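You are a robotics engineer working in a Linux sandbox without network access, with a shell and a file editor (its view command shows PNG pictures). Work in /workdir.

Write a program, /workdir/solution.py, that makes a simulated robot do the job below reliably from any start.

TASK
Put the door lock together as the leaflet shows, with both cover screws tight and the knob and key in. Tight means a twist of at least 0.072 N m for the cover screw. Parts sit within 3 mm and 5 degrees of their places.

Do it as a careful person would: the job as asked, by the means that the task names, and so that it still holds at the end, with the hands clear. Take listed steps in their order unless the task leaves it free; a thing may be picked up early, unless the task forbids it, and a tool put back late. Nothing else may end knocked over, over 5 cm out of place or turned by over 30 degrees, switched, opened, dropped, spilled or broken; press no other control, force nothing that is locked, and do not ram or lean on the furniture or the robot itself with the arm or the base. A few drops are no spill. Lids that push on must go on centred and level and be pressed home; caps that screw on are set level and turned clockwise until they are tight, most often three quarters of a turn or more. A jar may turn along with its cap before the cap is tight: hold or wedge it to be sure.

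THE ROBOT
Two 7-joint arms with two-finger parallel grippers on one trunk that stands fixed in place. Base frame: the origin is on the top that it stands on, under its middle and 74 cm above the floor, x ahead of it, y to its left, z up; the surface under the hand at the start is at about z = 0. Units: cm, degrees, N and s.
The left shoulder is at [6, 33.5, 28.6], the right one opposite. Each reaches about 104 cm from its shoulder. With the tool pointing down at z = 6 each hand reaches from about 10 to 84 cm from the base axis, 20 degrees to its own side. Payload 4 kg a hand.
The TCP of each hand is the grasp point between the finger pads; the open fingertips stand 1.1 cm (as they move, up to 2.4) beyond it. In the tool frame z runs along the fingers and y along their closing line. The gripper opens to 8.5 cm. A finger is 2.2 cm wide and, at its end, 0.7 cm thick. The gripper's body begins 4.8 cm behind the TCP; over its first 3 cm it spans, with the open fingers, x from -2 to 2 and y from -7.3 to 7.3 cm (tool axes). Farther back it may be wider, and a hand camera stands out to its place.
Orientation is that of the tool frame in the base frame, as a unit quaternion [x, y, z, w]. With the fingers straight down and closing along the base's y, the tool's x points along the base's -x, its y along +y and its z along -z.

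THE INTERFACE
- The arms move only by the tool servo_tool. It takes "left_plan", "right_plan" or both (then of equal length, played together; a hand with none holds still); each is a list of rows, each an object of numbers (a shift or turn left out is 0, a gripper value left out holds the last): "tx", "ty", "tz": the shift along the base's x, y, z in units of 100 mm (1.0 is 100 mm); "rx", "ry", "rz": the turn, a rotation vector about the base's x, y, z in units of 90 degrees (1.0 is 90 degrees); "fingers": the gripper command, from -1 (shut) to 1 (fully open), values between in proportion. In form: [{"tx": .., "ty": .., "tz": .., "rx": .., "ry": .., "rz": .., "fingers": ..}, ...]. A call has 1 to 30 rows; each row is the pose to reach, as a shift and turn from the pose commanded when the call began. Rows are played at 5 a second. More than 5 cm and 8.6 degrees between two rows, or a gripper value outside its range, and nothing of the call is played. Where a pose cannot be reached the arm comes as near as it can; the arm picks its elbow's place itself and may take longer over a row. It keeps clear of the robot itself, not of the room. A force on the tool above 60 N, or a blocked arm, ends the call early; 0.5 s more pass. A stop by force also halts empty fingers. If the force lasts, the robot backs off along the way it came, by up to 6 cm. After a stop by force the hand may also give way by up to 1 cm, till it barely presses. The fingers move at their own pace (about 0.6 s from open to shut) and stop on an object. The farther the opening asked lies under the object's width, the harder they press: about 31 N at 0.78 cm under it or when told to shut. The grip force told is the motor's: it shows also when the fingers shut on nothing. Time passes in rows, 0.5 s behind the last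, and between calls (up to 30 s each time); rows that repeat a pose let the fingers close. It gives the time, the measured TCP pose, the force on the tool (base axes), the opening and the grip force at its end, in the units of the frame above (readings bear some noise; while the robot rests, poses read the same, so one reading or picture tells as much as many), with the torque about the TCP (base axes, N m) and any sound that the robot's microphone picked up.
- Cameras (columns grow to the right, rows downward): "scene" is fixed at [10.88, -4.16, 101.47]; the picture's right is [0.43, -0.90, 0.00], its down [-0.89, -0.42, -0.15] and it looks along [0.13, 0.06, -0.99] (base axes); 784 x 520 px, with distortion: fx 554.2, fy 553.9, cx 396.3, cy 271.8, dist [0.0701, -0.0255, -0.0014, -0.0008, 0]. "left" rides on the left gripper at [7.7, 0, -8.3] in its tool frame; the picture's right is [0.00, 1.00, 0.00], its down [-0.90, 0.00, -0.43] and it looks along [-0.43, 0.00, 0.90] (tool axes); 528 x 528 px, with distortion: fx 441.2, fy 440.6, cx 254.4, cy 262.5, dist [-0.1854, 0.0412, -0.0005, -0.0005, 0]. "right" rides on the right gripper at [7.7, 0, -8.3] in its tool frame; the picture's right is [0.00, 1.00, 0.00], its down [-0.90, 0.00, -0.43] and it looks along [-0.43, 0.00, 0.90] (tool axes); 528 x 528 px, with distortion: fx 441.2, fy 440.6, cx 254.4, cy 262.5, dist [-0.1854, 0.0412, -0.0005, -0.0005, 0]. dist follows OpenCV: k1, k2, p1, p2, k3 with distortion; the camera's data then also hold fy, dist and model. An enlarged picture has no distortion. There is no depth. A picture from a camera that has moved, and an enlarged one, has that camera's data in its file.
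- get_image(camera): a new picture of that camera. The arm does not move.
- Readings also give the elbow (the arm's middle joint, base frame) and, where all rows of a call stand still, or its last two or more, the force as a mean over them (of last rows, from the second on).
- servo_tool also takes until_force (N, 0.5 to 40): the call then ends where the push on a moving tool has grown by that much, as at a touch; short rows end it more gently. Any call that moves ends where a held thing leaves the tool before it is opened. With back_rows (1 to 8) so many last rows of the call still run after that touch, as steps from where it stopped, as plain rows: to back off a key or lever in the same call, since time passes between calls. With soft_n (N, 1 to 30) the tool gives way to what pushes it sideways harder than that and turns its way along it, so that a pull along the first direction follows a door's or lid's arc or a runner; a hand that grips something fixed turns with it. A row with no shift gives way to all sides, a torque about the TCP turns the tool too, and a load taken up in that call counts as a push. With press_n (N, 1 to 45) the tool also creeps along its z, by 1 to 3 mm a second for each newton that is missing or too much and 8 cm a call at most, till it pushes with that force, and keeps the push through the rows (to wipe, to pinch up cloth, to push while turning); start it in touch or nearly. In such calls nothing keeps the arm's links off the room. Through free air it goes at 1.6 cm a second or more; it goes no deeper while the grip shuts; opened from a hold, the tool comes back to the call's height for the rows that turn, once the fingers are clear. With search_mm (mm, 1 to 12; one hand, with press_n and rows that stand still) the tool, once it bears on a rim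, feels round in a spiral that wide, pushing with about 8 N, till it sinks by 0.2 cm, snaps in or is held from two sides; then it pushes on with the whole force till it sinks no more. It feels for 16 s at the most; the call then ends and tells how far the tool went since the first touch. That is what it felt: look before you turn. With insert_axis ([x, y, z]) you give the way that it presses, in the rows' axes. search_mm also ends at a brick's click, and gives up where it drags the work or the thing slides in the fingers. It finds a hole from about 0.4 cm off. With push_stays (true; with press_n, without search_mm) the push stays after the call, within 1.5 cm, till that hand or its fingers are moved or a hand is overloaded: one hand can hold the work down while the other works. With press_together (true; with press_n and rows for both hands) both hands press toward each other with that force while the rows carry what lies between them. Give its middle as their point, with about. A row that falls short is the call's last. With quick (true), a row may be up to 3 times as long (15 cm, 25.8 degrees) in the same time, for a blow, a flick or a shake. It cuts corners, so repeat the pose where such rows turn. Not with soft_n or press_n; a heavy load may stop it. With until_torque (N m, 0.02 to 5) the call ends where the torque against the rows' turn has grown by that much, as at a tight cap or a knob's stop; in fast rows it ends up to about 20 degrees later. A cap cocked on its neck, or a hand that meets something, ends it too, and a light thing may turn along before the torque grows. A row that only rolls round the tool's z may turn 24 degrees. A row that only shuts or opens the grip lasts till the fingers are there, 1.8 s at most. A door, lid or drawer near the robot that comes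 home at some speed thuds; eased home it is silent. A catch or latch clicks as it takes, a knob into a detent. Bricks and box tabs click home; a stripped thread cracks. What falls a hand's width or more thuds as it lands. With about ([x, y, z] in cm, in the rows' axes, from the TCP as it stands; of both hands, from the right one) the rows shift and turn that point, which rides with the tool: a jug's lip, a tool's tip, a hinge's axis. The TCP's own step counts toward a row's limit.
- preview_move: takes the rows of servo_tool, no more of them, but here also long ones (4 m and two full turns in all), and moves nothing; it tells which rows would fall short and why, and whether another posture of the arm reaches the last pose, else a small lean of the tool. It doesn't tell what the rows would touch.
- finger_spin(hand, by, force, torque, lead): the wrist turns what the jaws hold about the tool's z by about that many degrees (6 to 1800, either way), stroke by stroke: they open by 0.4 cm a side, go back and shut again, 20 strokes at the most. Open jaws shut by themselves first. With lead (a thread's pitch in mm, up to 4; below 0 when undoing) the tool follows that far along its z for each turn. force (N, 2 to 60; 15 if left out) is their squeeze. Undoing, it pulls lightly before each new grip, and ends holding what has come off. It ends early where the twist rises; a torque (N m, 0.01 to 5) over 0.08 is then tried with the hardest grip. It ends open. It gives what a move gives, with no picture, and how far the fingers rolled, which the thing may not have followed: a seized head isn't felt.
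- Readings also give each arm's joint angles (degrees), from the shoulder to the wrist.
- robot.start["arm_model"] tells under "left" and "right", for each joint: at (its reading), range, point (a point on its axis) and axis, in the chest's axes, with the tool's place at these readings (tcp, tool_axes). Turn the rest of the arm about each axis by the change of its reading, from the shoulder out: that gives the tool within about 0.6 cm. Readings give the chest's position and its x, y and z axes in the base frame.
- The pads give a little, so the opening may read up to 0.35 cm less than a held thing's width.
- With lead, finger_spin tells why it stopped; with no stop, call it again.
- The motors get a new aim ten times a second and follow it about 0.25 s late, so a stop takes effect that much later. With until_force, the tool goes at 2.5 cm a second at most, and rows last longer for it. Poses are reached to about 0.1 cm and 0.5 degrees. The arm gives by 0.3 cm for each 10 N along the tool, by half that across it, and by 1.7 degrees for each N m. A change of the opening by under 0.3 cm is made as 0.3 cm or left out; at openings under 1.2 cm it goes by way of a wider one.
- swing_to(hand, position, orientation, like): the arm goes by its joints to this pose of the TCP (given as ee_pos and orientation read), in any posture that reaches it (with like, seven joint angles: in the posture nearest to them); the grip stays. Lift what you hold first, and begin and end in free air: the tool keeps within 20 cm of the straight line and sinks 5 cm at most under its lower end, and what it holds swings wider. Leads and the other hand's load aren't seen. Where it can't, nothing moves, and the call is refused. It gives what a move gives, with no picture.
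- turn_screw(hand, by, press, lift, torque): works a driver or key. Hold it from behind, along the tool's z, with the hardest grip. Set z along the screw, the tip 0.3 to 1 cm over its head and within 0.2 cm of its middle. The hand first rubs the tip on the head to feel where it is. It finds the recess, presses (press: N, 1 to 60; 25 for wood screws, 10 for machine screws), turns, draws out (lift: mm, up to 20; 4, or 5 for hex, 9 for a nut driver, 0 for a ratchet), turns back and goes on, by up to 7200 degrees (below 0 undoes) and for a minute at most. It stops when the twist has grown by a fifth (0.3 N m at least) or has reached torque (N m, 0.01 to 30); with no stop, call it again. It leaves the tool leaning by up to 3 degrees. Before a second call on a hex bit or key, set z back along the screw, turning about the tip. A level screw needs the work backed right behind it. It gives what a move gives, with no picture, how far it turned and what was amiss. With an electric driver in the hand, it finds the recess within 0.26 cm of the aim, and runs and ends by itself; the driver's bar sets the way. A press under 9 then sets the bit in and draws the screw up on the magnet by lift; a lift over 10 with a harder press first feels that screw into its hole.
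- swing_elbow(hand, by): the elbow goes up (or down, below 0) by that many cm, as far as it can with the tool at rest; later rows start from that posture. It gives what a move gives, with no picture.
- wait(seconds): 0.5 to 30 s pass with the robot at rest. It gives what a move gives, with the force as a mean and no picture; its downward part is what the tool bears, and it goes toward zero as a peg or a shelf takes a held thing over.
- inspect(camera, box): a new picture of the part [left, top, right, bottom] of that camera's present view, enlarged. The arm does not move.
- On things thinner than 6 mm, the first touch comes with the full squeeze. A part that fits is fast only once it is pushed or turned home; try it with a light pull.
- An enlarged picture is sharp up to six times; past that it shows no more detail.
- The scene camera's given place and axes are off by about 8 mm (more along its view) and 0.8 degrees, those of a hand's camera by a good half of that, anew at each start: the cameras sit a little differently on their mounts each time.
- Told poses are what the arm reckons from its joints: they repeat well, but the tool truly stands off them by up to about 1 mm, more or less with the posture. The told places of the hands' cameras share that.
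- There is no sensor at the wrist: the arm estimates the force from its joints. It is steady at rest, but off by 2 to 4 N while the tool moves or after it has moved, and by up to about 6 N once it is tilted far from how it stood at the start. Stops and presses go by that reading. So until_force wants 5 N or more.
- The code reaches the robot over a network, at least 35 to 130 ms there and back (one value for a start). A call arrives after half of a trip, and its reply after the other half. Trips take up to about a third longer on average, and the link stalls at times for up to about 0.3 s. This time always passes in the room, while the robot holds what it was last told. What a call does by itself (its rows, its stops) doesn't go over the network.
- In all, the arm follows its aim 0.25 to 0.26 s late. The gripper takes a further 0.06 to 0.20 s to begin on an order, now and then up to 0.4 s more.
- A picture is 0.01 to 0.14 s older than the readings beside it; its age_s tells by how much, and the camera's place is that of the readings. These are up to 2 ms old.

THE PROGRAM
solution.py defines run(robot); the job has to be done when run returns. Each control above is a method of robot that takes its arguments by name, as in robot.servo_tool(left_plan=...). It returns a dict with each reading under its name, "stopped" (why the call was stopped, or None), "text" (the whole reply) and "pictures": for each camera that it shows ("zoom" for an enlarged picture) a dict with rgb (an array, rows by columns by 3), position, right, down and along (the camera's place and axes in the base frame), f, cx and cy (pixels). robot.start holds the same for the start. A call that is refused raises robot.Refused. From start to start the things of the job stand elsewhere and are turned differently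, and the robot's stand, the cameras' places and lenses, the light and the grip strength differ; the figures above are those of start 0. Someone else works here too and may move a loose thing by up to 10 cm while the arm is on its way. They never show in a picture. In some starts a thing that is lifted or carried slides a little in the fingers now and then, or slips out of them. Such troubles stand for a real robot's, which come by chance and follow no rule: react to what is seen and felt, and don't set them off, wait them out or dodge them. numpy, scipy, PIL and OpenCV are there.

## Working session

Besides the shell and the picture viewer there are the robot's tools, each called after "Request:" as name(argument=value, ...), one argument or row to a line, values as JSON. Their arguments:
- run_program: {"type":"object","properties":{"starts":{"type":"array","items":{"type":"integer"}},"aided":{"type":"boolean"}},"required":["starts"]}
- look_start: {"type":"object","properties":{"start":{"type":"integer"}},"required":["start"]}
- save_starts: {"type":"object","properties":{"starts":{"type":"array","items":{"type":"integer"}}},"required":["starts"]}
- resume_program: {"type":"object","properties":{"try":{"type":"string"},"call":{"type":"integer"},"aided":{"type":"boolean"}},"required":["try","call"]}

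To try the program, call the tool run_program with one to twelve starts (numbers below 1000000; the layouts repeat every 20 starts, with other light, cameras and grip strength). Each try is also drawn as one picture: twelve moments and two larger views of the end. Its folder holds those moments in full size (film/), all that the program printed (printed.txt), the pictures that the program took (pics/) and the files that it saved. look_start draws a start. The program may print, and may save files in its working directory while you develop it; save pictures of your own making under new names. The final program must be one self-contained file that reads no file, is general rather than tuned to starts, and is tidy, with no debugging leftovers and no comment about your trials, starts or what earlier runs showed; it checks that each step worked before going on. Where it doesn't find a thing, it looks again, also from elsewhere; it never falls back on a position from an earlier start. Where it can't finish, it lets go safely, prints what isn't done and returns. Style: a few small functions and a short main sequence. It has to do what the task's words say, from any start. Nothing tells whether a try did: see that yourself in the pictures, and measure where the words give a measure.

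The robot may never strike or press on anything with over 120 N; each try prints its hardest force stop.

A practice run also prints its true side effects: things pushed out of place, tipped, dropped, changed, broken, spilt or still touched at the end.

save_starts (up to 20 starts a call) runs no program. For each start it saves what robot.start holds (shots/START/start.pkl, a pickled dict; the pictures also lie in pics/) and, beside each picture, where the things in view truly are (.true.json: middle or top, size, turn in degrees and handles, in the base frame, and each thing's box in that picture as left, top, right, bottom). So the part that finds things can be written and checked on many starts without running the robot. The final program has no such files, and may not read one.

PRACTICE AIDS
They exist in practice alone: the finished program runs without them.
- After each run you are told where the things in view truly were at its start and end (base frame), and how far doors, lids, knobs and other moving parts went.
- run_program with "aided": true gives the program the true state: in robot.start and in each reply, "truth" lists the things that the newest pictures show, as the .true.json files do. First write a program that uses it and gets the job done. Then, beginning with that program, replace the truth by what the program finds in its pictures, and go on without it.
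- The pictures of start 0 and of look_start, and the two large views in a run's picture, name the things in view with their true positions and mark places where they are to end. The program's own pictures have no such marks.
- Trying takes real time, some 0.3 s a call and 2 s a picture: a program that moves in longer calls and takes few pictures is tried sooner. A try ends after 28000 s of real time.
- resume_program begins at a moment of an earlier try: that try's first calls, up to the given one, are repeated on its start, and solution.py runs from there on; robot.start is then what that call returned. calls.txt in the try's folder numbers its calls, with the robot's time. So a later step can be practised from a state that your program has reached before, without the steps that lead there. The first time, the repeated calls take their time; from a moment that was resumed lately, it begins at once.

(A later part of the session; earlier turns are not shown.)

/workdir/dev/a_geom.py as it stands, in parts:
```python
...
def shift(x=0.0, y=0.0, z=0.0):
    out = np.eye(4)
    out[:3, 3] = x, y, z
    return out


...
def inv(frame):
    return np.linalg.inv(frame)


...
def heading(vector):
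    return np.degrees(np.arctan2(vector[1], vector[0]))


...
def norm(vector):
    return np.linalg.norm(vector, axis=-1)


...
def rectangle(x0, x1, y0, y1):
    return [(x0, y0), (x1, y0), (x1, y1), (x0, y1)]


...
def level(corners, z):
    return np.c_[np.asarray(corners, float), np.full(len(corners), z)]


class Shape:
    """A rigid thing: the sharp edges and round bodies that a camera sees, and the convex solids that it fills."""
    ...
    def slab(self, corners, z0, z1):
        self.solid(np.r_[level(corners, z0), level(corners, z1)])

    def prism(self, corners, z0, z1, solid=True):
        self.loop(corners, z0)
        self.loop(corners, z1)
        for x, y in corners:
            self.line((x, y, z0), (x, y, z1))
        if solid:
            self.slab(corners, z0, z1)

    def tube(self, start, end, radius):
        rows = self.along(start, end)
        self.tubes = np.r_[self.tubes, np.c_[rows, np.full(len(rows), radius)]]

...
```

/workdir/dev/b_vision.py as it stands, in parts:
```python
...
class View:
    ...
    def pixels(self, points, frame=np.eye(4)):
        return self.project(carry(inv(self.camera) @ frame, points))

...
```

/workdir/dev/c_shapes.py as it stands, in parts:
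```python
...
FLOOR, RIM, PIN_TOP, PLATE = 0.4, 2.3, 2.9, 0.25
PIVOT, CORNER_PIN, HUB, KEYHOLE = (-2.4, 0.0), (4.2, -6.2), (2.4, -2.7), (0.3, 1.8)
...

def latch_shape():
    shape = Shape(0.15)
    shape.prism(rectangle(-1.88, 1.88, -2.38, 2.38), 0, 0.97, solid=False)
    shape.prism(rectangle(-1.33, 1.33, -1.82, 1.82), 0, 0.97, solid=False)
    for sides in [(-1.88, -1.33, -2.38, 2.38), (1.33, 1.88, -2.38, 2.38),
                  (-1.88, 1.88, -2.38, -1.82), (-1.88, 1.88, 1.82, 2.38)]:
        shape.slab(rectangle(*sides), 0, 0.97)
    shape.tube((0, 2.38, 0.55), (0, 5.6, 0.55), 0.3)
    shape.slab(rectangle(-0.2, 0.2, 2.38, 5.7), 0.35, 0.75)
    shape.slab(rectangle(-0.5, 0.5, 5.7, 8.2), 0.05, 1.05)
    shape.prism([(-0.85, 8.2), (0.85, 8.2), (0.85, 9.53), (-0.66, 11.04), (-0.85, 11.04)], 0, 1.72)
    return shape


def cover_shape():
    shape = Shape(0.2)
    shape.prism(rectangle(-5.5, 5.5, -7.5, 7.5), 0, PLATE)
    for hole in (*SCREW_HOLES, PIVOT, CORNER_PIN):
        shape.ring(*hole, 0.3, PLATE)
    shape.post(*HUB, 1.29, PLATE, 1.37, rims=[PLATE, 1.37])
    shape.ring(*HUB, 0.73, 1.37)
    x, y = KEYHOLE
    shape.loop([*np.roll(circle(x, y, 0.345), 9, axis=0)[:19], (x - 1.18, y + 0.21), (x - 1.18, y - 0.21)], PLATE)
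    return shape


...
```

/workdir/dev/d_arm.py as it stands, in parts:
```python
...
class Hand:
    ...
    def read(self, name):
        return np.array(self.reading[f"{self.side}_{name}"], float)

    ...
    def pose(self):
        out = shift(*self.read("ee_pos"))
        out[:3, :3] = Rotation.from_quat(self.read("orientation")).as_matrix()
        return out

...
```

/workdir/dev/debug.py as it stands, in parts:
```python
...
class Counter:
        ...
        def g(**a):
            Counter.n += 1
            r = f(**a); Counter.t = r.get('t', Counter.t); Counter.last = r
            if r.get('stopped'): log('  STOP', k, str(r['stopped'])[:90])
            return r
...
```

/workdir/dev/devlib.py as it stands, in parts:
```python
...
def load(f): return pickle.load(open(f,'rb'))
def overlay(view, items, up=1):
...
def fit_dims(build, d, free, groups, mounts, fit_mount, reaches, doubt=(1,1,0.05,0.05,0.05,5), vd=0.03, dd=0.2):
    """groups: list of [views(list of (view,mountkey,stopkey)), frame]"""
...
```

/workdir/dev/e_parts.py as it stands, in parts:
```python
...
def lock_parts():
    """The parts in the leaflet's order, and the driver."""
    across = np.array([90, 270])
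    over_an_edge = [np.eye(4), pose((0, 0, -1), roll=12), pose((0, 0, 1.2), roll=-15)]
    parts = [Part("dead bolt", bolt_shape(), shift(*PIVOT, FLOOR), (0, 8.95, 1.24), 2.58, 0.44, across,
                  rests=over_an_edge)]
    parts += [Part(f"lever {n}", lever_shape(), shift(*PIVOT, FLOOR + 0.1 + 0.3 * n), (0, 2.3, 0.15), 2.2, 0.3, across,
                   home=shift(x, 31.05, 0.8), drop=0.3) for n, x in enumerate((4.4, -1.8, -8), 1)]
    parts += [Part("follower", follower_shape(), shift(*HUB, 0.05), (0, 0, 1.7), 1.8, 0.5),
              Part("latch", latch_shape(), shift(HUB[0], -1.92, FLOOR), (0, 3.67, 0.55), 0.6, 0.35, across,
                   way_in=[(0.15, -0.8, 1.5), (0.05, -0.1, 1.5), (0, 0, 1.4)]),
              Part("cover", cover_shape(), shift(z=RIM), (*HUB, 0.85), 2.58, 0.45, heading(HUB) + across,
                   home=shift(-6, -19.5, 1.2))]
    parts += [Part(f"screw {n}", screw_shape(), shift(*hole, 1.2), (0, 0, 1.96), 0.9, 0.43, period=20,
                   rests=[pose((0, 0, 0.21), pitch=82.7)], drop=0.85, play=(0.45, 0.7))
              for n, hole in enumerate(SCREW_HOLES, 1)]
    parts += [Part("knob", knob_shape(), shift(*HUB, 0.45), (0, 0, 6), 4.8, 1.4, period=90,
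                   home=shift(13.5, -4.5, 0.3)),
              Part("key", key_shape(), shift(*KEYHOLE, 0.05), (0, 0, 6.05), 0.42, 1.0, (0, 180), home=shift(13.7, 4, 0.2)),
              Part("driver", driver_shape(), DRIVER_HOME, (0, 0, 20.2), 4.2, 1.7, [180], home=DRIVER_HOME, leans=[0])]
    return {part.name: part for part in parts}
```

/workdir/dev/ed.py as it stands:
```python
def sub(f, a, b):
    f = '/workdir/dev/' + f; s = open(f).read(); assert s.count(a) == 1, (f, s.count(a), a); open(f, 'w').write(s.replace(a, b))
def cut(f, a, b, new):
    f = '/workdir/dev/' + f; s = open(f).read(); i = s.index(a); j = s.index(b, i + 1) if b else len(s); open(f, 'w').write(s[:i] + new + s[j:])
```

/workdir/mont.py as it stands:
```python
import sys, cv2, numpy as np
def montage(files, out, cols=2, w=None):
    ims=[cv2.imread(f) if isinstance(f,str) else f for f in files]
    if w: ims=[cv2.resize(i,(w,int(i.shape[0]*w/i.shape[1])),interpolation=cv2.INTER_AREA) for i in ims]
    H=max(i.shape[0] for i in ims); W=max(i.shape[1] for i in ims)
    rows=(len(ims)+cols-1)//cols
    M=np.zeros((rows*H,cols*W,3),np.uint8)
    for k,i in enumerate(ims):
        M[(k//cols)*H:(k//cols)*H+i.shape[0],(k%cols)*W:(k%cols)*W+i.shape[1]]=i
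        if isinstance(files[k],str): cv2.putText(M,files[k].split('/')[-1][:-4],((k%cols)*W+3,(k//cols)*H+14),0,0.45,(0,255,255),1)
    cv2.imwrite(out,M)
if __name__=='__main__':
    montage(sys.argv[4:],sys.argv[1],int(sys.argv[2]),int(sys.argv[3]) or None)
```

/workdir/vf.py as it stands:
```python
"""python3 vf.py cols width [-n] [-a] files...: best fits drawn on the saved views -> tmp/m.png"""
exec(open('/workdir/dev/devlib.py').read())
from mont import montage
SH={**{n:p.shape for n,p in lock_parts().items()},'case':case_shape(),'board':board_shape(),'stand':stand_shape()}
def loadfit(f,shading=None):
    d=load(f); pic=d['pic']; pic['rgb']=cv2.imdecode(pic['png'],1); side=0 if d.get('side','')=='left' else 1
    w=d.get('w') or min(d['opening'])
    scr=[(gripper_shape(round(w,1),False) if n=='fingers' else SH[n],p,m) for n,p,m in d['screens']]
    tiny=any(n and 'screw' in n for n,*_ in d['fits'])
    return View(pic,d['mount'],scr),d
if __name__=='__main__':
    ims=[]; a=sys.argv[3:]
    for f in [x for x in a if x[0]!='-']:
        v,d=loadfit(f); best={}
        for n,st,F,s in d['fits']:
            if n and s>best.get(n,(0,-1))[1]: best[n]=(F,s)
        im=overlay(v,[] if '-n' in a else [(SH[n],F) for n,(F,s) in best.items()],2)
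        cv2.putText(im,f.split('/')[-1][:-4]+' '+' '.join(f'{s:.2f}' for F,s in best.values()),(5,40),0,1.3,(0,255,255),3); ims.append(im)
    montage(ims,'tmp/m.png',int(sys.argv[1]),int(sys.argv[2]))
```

```bash
cd /workdir; grep -v -E 'STOP|creep' runs/032_start8/log.txt | cut -c1-200
```

```text
[215] start [0. 0. 0.] [1.6 2.2 0.5] 
[216]   spiral [-0.02  0.   -0.02] [2.3 1.9 4.3] 
[218] down [ 0.02 -0.05 -0.01] [ 0.3  0.7 -0.7] stopped in row 3 (left hand): the force on the tool changed by as much as was asked; the commanded pose now lies on the row's line, as far along as th
[219]   search [ 0.01 -0.05 -0.21] [ 2.8 -3.5  4.3] 
[221] down [-0.04  0.11 -0.21] [ 0.9 -2.1 -0.4] stopped in row 3 (left hand): the force on the tool changed by as much as was asked; the commanded pose now lies on the row's line, as far along as th
[223] down [-0.03  0.08 -0.22] [ 1.5 -1.  -0.6] 
[225] down [-0.04  0.09 -0.22] [ 2.9 -2.5 -0.9] 
[227] down [ 0.07  0.02 -0.2 ] [ 1.2 -2.1 -2.5] stopped in row 3 (left hand): the force on the tool changed by as much as was asked; the commanded pose now lies on the row's line, as far along as th
[229] down [-0.03  0.11 -0.23] [ 2.6 -0.1 -1.4] stopped in row 3 (left hand): the force on the tool changed by as much as was asked; the commanded pose now lies on the row's line, as far along as th
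[231] down [ 0.08 -0.04 -0.2 ] [-1.8  1.1 -1.7] stopped in row 3 (left hand): the force on the tool changed by as much as was asked; the commanded pose now lies on the row's line, as far along as th
[233] down [ 0.03  0.07 -0.21] [ 0.4 -0.6 -0.9] 
[235] down [-0.03  0.   -0.19] [ 0.2  0.3 -0.5] stopped in row 3 (left hand): the force on the tool changed by as much as was asked; the commanded pose now lies on the row's line, as far along as th
[237] down [0.11 0.03 0.01] [-0.7 -0.5 -1.2] stopped in row 3 (left hand): the force on the tool changed by as much as was asked; the commanded pose now lies on the row's line, as far along as th
[238]   spiral [ 0.11  0.07 -0.01] [-0.2 -2.2  3. ] 
[240] down [0.09 0.   0.  ] [-0.3 -0.9 -2.6] stopped in row 3 (left hand): the force on the tool changed by as much as was asked; the commanded pose now lies on the row's line, as far along as th
[241]   search [ 0.06  0.1  -0.25] [-2.4 -2.   4.2] 
```

```bash
cd /workdir; cat > dev/t22.py <<'EOF'
import sys; sys.argv=['x']
exec(open('/workdir/vf.py').read().split("if __name__")[0])
def build(d,S):
    shape = S(0.15); X,Y,x,y,z0,z1=[d[k] for k in 'X Y x y z0 z1'.split()]
    shape.prism(rectangle(-X, X, -Y, Y), z0, z1, solid=False)
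    shape.prism(rectangle(-x, x, -y, y), z0, z1, solid=False)
    for sides in [(-X, -x, -Y, Y), (x, X, -Y, Y), (-X, X, -Y, -y), (-X, X, y, Y)]:
        shape.slab(rectangle(*sides), z0, z1)
    shape.tube((0, Y, d['rz']), (0, 5.6, d['rz']), d['r'])
    shape.slab(rectangle(-0.15, 0.15, Y, 5.7), 0.35, 0.65)
    shape.slab(rectangle(-0.5, 0.5, 5.7, 8.1), 0.05, 1.05)
    h=d['hx']
    shape.prism([(-h, d['h0']), (h, d['h0']), (h, d['h1']), (d['hb'], d['h2']), (-h, d['h2'])], d['hz0'], d['hz'])
    return shape
d=dict(X=1.88,Y=2.38,x=1.33,y=1.82,z0=0.02,z1=.9,r=.27,rz=.5,hx=.85,h0=8.2,h1=9.53,h2=11.04,hb=-.66,hz0=0.0,hz=1.72)
groups=[];mounts={}
for f in sorted(glob.glob(f'/workdir/runs/0[23][08]_*/fits/*_ex0.pkl')):
    dd=load(f)
    if not dd['fits'] or dd['fits'][0][0]!='latch': continue
    v,dd=loadfit(f); n,st,F,s=max(dd['fits'],key=lambda x:x[3])
    rel=inv(dd['case'])@F
    if s<.7 or norm(rel[:2,3])<8 or ('start7' in f and int(f.split('/')[-1][:3])>295): continue
    v.screens=[x for x in v.screens if x[0] is not SH[n]]
    F=pose((*F[:2,3],dd['case'][2,3]),heading(F[:,0]))
    mounts[f]=v.mount; groups.append([[(v,f,f)],F])
print(len(groups))
d=fit_dims(build,d,[k for k in d if k!='hz0'],groups,mounts,False,[.15,.12,.1,.08,.06,.04,.03,.03],doubt=(.3,.3,.04,.05,.05,2),vd=.001)
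ims=[overlay(g[0][0][0],[(build(d,Shape),g[1])],2) for g in groups[1:12:2]]
montage(ims,'tmp/m.png',3,660)
EOF
python3 dev/t22.py | grep -v '^pose'
```

```text
46
X=1.858(1) Y=2.367(2) x=1.339(1) y=1.818(1) z0=0.003(13) z1=0.983(11) r=0.338(1) rz=0.677(12) hx=0.851(1) h0=8.208(4) h1=9.568(8) h2=10.999(6) hb=-0.555(8) hz=1.698(10)
median res [0.31 0.25 0.57 0.49 0.47 0.3  0.88 0.22 0.37 0.23 0.33 0.42 0.37 0.3  0.24 0.26 0.46 0.5  0.25 0.3  0.17 0.84 0.2  0.18 0.4  0.58 0.28 0.3  0.59 0.25 0.23 0.54 0.61 0.32 0.22 1.49 0.42 0.29 0.4
 0.32 0.42 0.27 0.41 0.3  0.28 0.37]
```

View /workdir/tmp/m.png

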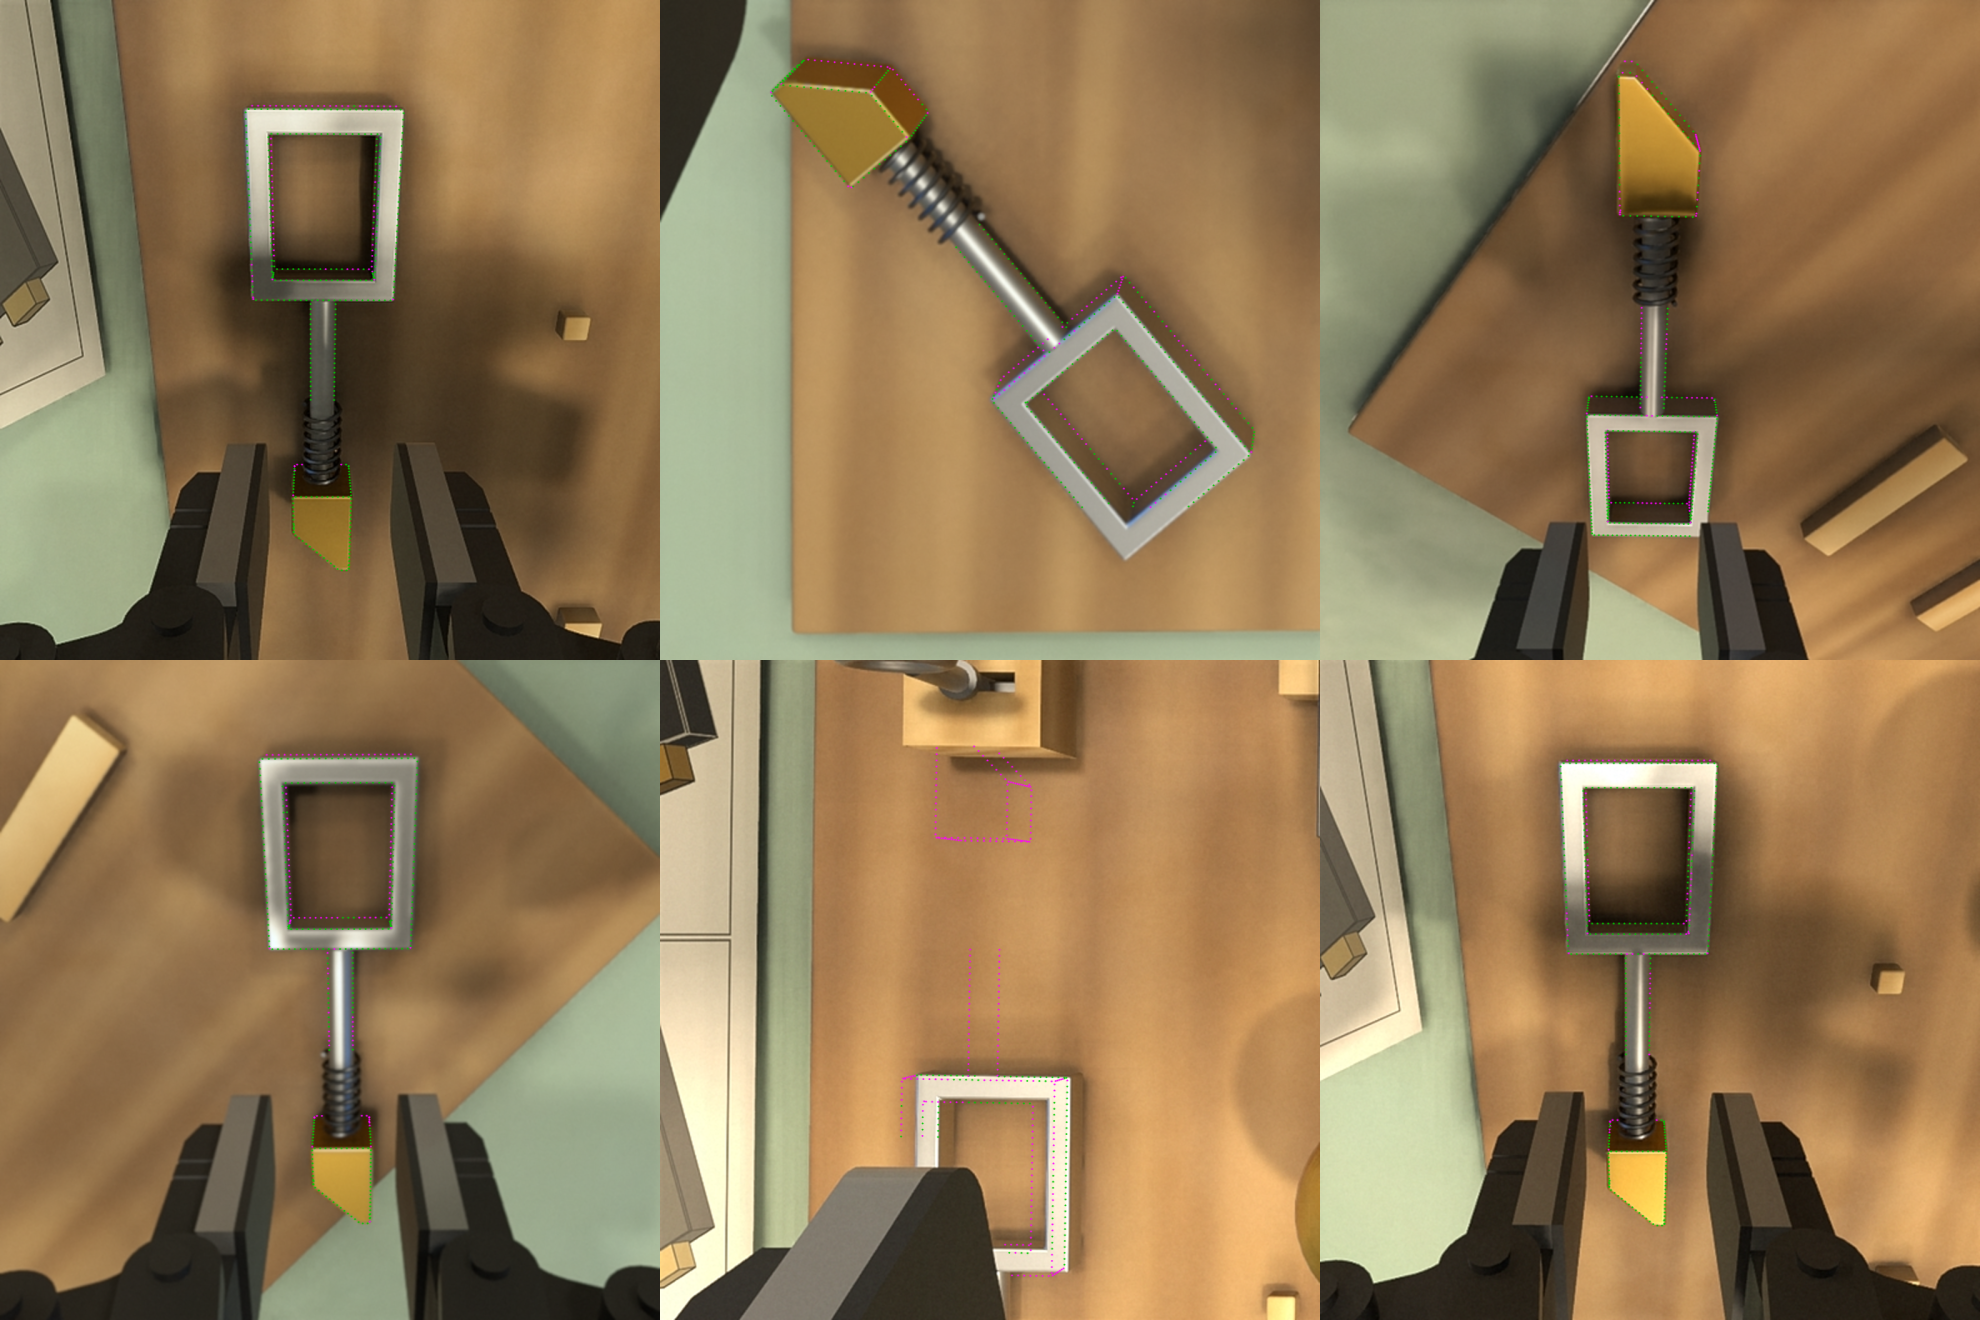

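```bash
cd /workdir; python3 - <<'EOF'
exec(open('/workdir/dev/ed.py').read())
cut('c_shapes.py','def latch_shape','def cover_shape','''def latch_shape():
    shape = Shape(0.15)
    shape.prism(rectangle(-1.86, 1.86, -2.37, 2.37), 0, 0.98, solid=False)
    shape.prism(rectangle(-1.34, 1.34, -1.82, 1.82), 0, 0.98, solid=False)
    for sides in [(-1.86, -1.34, -2.37, 2.37), (1.34, 1.86, -2.37, 2.37),
                  (-1.86, 1.86, -2.37, -1.82), (-1.86, 1.86, 1.82, 2.37)]:
        shape.slab(rectangle(*sides), 0, 0.98)
    shape.tube((0, 2.37, 0.62), (0, 5.6, 0.62), 0.34)
    shape.slab(rectangle(-0.23, 0.23, 2.37, 5.7), 0.39, 0.85)
    shape.slab(rectangle(-0.5, 0.5, 5.8, 8.2), 0.1, 1.15)
    shape.prism([(-0.85, 8.2), (0.85, 8.2), (0.85, 9.56), (-0.56, 11), (-0.85, 11)], 0, 1.7)
    return shape


''')
sub('e_parts.py','shift(HUB[0], -1.92, FLOOR), (0, 3.67, 0.55), 0.6, 0.35,','shift(HUB[0], -1.96, FLOOR), (0, 3.65, 0.62), 0.68, 0.35,')
EOF
cat > dev/t23.py <<'EOF'
import sys; A=sys.argv[1:]; sys.argv=['x']
exec(open('/workdir/vf.py').read().split("if __name__")[0])
ims=[]
for f in A:
    v,d=loadfit(f); im=cv2.resize(cv2.cvtColor(v.rgb,cv2.COLOR_RGB2BGR),None,fx=2,fy=2)
    for pl,lo,hi in SH['board'].solids[:-1]:
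        if hi[2]<0: continue
        for z,c in ((hi[2],(0,0,255)),(0,(255,0,0))):
            R=rectangle(lo[0],hi[0],lo[1],hi[1]); pts=np.concatenate([np.linspace(a,b,20) for a,b in zip(R,R[1:]+R[:1])])
            p=v.pixels(level(pts,z),d['case'])*2+.5
            cv2.polylines(im,[(p*16).astype(np.int32)],False,c,1,cv2.LINE_AA,4)
    ims.append(im)
montage(ims,'tmp/m.png',3,660)
EOF
grep 'examine' runs/030_start7/log.txt | awk -F'[][]' '$2<60' | grep -v NO | cut -c1-70; python3 dev/t23.py runs/030_start7/fits/320_ex0.pkl $(grep -m1 -h 'examine latch' runs/030_start7/log.txt | awk -F'[][]' '{printf "runs/030_start7/fits/%03d_ex0.pkl",$2}') $(grep -h 'examine latch' runs/028_start1/log.txt | grep -v NO | sed -n '2,3p' | awk -F'[][]' '{printf "runs/028_start1/fits/%03d_ex0.pkl ",$2}') runs/030_start2/fits/{294,309}_ex0.pkl
```

```text
[35] examine dead bolt l 0.79 (3: 0.87) 0.63 -14.66 14.39 -0.06 | 0.0 
[36] examine follower l 0.84 (4: 0.84) 0.83 8.70 26.89 -0.00 | -0.0 0.
[37] examine latch l 0.68 (6: 0.77) 0.67 5.37 15.32 -0.01 | 0.0 0.0 -5
[40] examine latch l 0.24 (6: 0.79) 0.67 5.44 15.34 -0.32 | 1.5 -2.4 -
[41] examine screw 1 l 0.68 0.68 12.85 9.29 0.21 | 83.8 48.5 -95.3 0.7
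```

View /workdir/tmp/m.png

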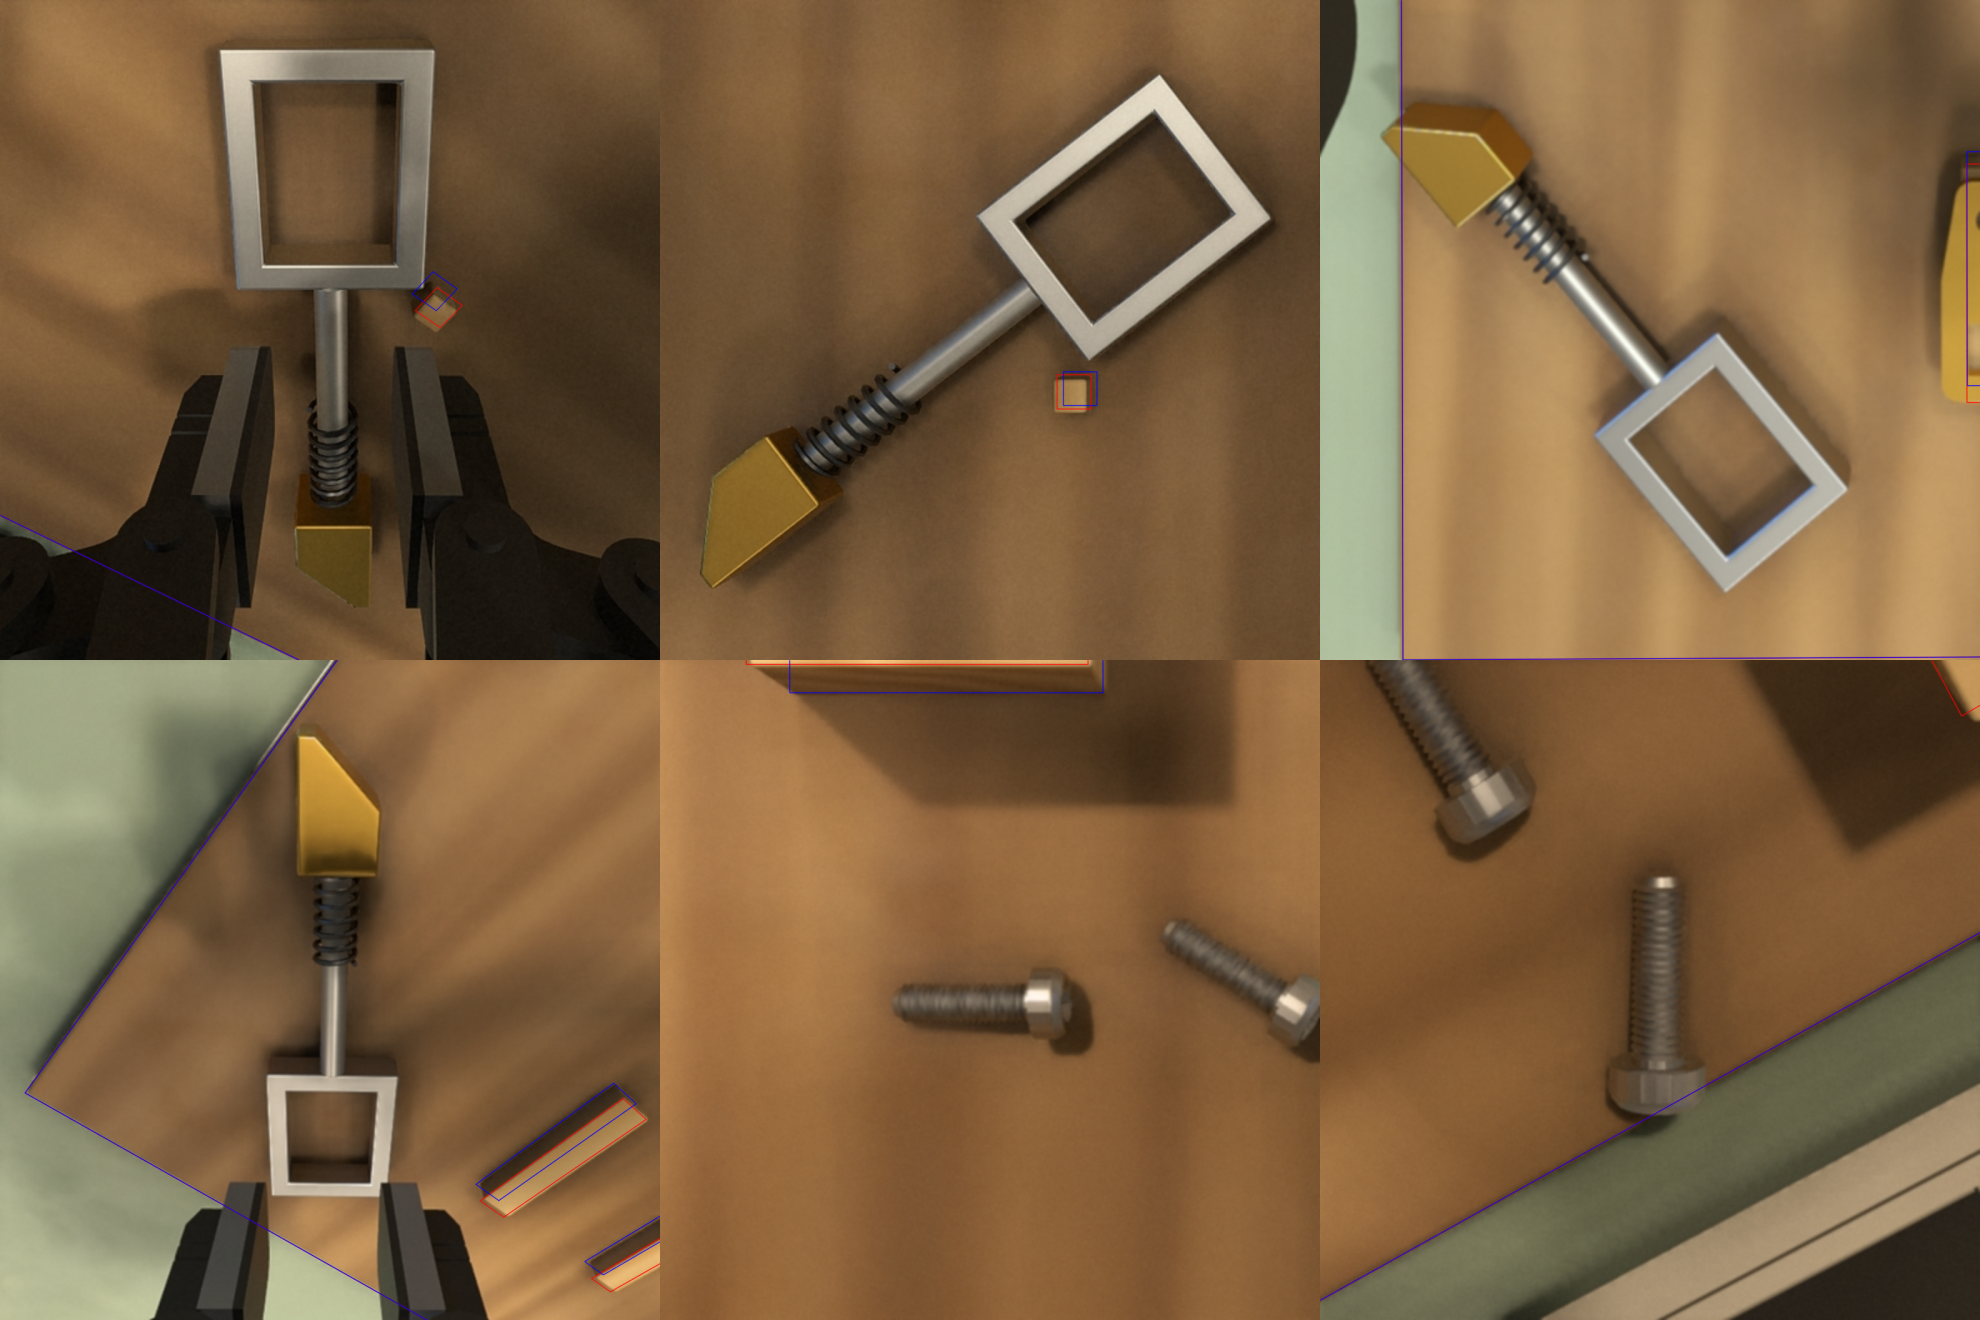

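```bash
cd /workdir; grep -v -E ' reg |examine.*NO' runs/030_start7/log.txt | awk -F'[][]' '$2>55 && $2<185' | cut -c1-150 | head -50; echo; grep -E 'travel|STOP' runs/030_start5/log.txt | grep -v 'was asked' | cut -c1-150; grep -E 'PLAN' runs/030_start5/log.txt | cut -c1-150 | head -16
```

```text
[60] examine screw 2 r 0.61 0.61 14.75 -0.91 0.21 | -34.8 77.4 39.5 0.73
[68] examine knob r 0.92 (4: 0.95) 0.93 12.93 -14.71 0.07 | -0.0 0.0 -7.5 0.92
[68] ===== findingtheparts t 126.8
[68] PLAN dead bolt -14.66 14.39 -0.06 | 0.0 0.0 -169.0 -> [-2.4  0. ] right [-79.  -10.    4.2]
[71] examine dead bolt r 0.86 (3: 0.88) 0.76 -14.52 14.43 -0.13 | -0.0 -0.0 -169.0 0.86
[73] examine dead bolt r 0.77 (3: 0.79) 0.79 -14.53 14.41 -0.05 | 0.0 -0.0 -168.9 0.79
[75] creep 1.26 True left [ 0.01  0.01 -0.02] F [-0.2 -0.7 -1.1]
[76] shut 2.61 40.0
[76] pick True w [8.53, 2.61]
[77]   STOP servo_tool stopped in row 4 (right hand): the held thing left the tool; the commanded pose is now the
[77] DROPPED dead bolt -13.42 14.63 4.00 | -0.0 -0.2 -174.3 w 0.0 None
[86] examine dead bolt l 0.90 (3: 0.97) 0.89 -14.35 13.76 -0.02 | -0.0 0.0 -165.7 0.90
[86] PLAN dead bolt -14.35 13.76 -0.02 | -0.0 0.0 -165.7 -> [-2.4  0. ] right [-75.6 -10.    4.2]
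[91] examine dead bolt r 0.90 (3: 0.90) 0.75 -14.27 13.71 -0.13 | -0.0 -0.0 -165.8 0.90
[93] examine dead bolt r 0.77 (3: 0.80) 0.77 -14.25 13.73 -0.02 | -0.0 0.0 -165.9 0.77
[95] creep 1.28 True left [ 0.03  0.05 -0.03] F [-0.6  1.2 -0.5]
[96] shut 2.61 39.2
[96] pick True w [8.53, 2.61]
[97]   STOP servo_tool stopped in row 22 (right hand): the held thing left the tool; the commanded pose is now th
[97] DROPPED dead bolt 1.63 2.64 4.36 | 0.3 0.1 52.0 w 0.0 None
[153] examine dead bolt l 0.21 (66: 0.78) 0.14 2.36 4.10 2.12 | 0.4 -0.8 66.1 0.78
[153] PLAN dead bolt 2.36 4.10 2.12 | 0.4 -0.8 66.1 -> [-2.4  0. ] left [156.2   0.    4.2]
[156] examine dead bolt l 0.42 (3: 0.86) 0.41 2.21 4.35 2.21 | -0.6 -0.2 66.0 0.86
[158] examine dead bolt l 0.31 (3: 0.88) 0.23 2.23 4.33 2.37 | -1.0 -0.3 66.0 0.88
[160] creep 1.58 True left [0.04 0.02 0.05] F [0.3 1.4 0.8]
[161] shut 2.61 40.0
[161] pick True w [2.61, 4.15]
[164] measure 0.67 0.81 hand -0.02 -0.09 -0.22 | 1.4 -0.1 0.5  off -0.02 -0.13 3.88 | 1.2 -0.1 0.4 w 2.61
[167] measure 0.83 0.83 hand -0.02 -0.02 0.12 | -1.0 0.2 0.0  off -0.08 -0.01 2.72 | -1.1 0.1 0.1 w 2.61
[169] creep 2.71 True left [ 0.01 -0.    0.07] F [ 1.4  0.8 -1.2]
[171] measure 0.83 0.84 hand 0.00 0.03 -0.02 | -0.0 -0.1 0.0  off -0.06 0.03 -0.04 | 0.1 0.1 -0.3 w 2.61
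[175] examine dead bolt l 0.94 (3: 0.98) 0.94 -2.46 0.00 0.31 | -0.0 -0.0 -0.3 0.94
[175] ===== deadbolt t 356.2
[175] PLAN lever 1 4.40 31.05 0.80 | 0.0 0.0 0.0 -> [-2.4  0. ] left [90.1  0.   3.8]
[179] examine lever 1 l 0.99 (3: 0.99) 0.99 4.44 30.92 0.87 | -0.0 -0.0 0.1 0.99
[181] examine lever 1 l 0.98 (3: 0.98) 0.98 4.43 30.93 0.88 | -0.0 -0.0 0.1 0.98
[183] creep 1.16 True left [-0.05 -0.   -0.04] F [0.8 1.6 0.5]
[184] shut 2.2 39.5
[184] pick True w [2.2, 4.15]

[116] travel r [32.2 26.9 10.1] err 0.12 0.2 [ 46  80 -92  50  84  98  -6] drift 92
[123] travel r [31.5 -4.3  7.7] err 0.03 0.2 [   5   82 -100  114   78   96  -31] drift 99
[289] travel r [32.2 -1.3  8.7] err 0.26 0.3 [103  42  42 118  13  28  78] drift 42
[65] PLAN dead bolt -24.15 -2.63 -1.06 | 0.0 -0.0 -85.4 -> [-2.4  0. ] left [4.4 0.  4.2]
[88] PLAN lever 1 4.40 31.05 0.80 | 0.0 -0.0 -0.0 -> [-2.4  0. ] left [90.   0.   3.8]
[111] PLAN lever 2 -1.80 31.05 0.80 | -0.0 -0.0 0.0 -> [-2.4  0. ] right [270.    0.    3.8]
[136] PLAN lever 3 -8.00 31.05 0.80 | -0.0 -0.0 0.0 -> [-2.4  0. ] right [269.9   0.    3.8]
[159] PLAN follower 17.38 18.59 0.02 | -0.0 0.0 -57.3 -> [ 2.4 -2.7] right [262.4 -10.    3.4]
[182] PLAN latch 11.72 23.36 0.07 | -0.0 0.0 -175.6 -> [ 2.4 -1.9] left [-85.9   0.    2.2]
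[208] PLAN cover -6.00 -19.50 1.20 | -0.0 -0.0 0.0 -> [0. 0.] left [221.7  10.    4.2]
[254] PLAN screw 1 6.01 -23.18 0.21 | -110.2 16.0 125.3 -> [-4. 22.] left [343.2   0.    2.5]
[277] PLAN screw 1 -3.67 21.79 0.24 | 12.0 82.1 -13.5 -> [0.  4.5] right [-16.8  50.    2.5]
[304] PLAN screw 2 15.55 -15.73 0.21 | 89.3 43.2 -101.4 -> NONE
[310] PLAN screw 2 15.99 -15.95 0.24 | 92.8 39.2 -105.5 -> NONE
[313] PLAN screw 2 15.74 -15.73 0.23 | 90.8 41.4 -103.2 -> NONE
[316] PLAN screw 2 15.87 -15.88 0.23 | 93.5 38.5 -106.3 -> NONE
[319] PLAN screw 2 15.72 -15.73 0.23 | 90.8 41.4 -103.2 -> NONE
[322] PLAN screw 2 15.73 -15.71 0.23 | 90.9 41.3 -103.3 -> NONE
```

```bash
cd /workdir; ls runs/030_start5 runs/030_start5/film | head -50; ls runs/030_start5/pics | sed -n '1,6p'; ls runs/030_start5/pics | wc -l; du -sh runs; df -h /workdir | tail -1
```

```text
runs/030_start5:
calls.txt
film
film.png
fits
log.txt
pics
printed.txt
solution.py
state_cover.pkl
state_deadbolt.pkl
state_findingtheparts.pkl
state_follower.pkl
state_latch.pkl
state_lever1.pkl
state_lever2.pkl
state_lever3.pkl
state_screw1.pkl

runs/030_start5/film:
00_0s.png
01_26s.png
02_60s.png
03_86s.png
04_112s.png
05_142s.png
06_185s.png
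07_236s.png
08_294s.png
09_350s.png
10_434s.png
11_553s.png
000_left.json
000_left.png
000_right.json
000_right.png
000_scene.json
000_scene.png
284
2.6G	runs
/dev/vda        252G  4.1G   78G   6% /
```

View /workdir/runs/030_start5/film.png

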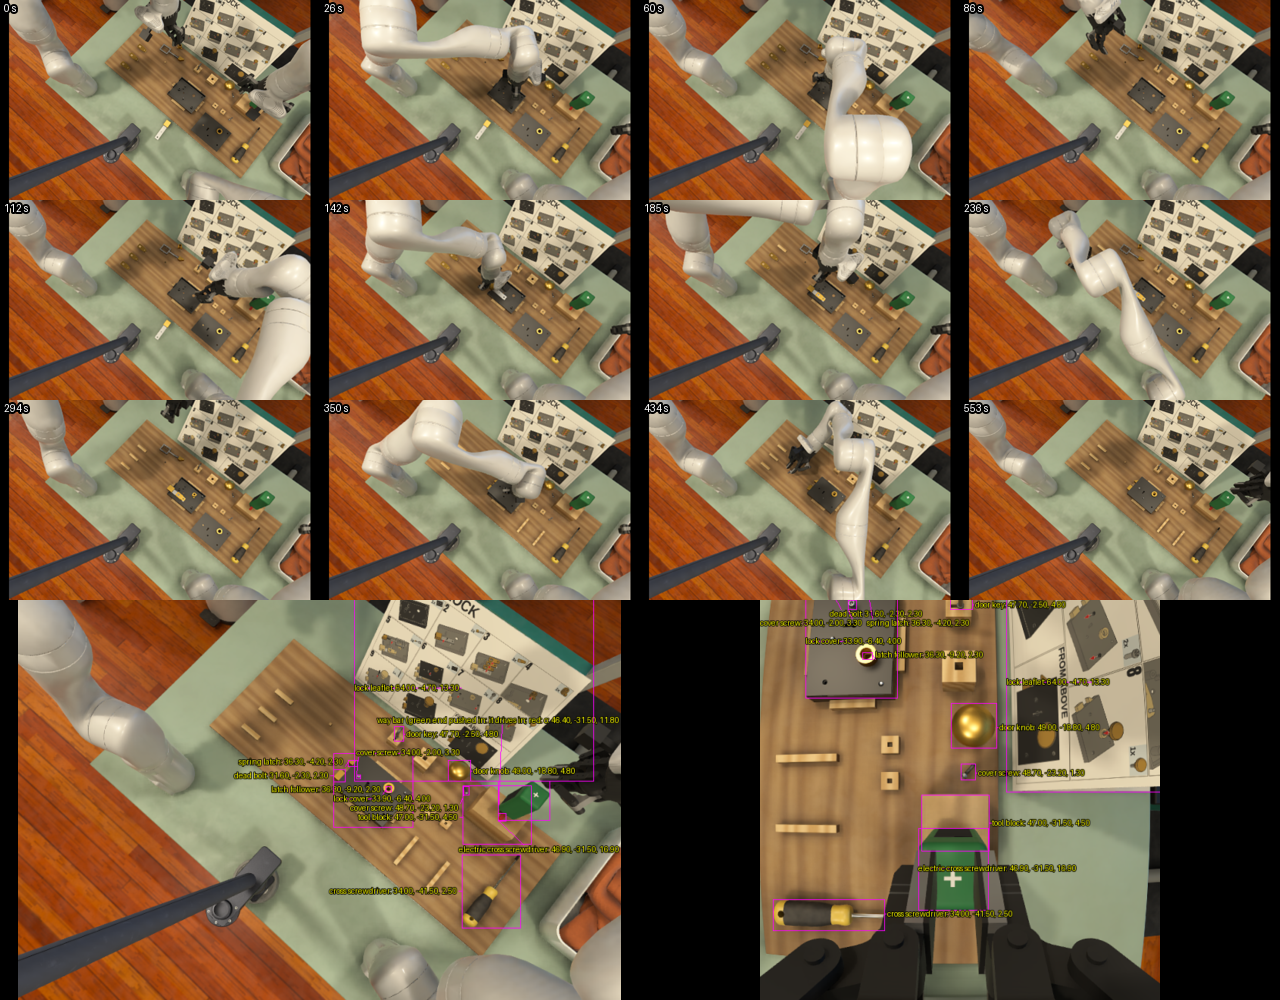

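```bash
cd /workdir; python3 - <<'EOF'
import cv2,glob,numpy as np
F=sorted(glob.glob('runs/030_start5/film/*.png')); I=[cv2.imread(f,0).astype(np.float32) for f in F]; print(I[0].shape)
H,W=I[0].shape
T=I[3][int(.13*H):int(.28*H),int(.68*W):int(.80*W)]
for f,i in zip(F,I):
    r=cv2.matchTemplate(i,T,cv2.TM_CCOEFF_NORMED); _,m,_,l=cv2.minMaxLoc(r); print(f.split('/')[-1],round(m,2),l)
EOF
grep ===== runs/030_start5/log.txt; grep -h 'drift' runs/030_*/log.txt | awk '$NF>70' | cut -c1-120
```

```text
(400, 640)
00_0s.png 0.98 (435, 52)
01_26s.png 0.99 (435, 52)
02_60s.png 0.92 (435, 52)
03_86s.png 1.0 (435, 52)
04_112s.png 0.95 (435, 52)
05_142s.png 1.0 (435, 52)
06_185s.png 0.96 (435, 52)
07_236s.png 0.98 (435, 52)
08_294s.png 0.96 (435, 52)
09_350s.png 1.0 (435, 52)
10_434s.png 0.69 (435, 52)
11_553s.png 0.99 (435, 52)
[65] ===== findingtheparts t 117.6
[88] ===== deadbolt t 151.6
[111] ===== lever1 t 180.9
[136] ===== lever2 t 220.1
[159] ===== lever3 t 248.2
[182] ===== follower t 273.9
[208] ===== latch t 321.6
[254] ===== cover t 378.1
[304] ===== screw1 t 453.0
[116] travel r [32.2 26.9 10.1] err 0.12 0.2 [ 46  80 -92  50  84  98  -6] drift 92
[123] travel r [31.5 -4.3  7.7] err 0.03 0.2 [   5   82 -100  114   78   96  -31] drift 99
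```

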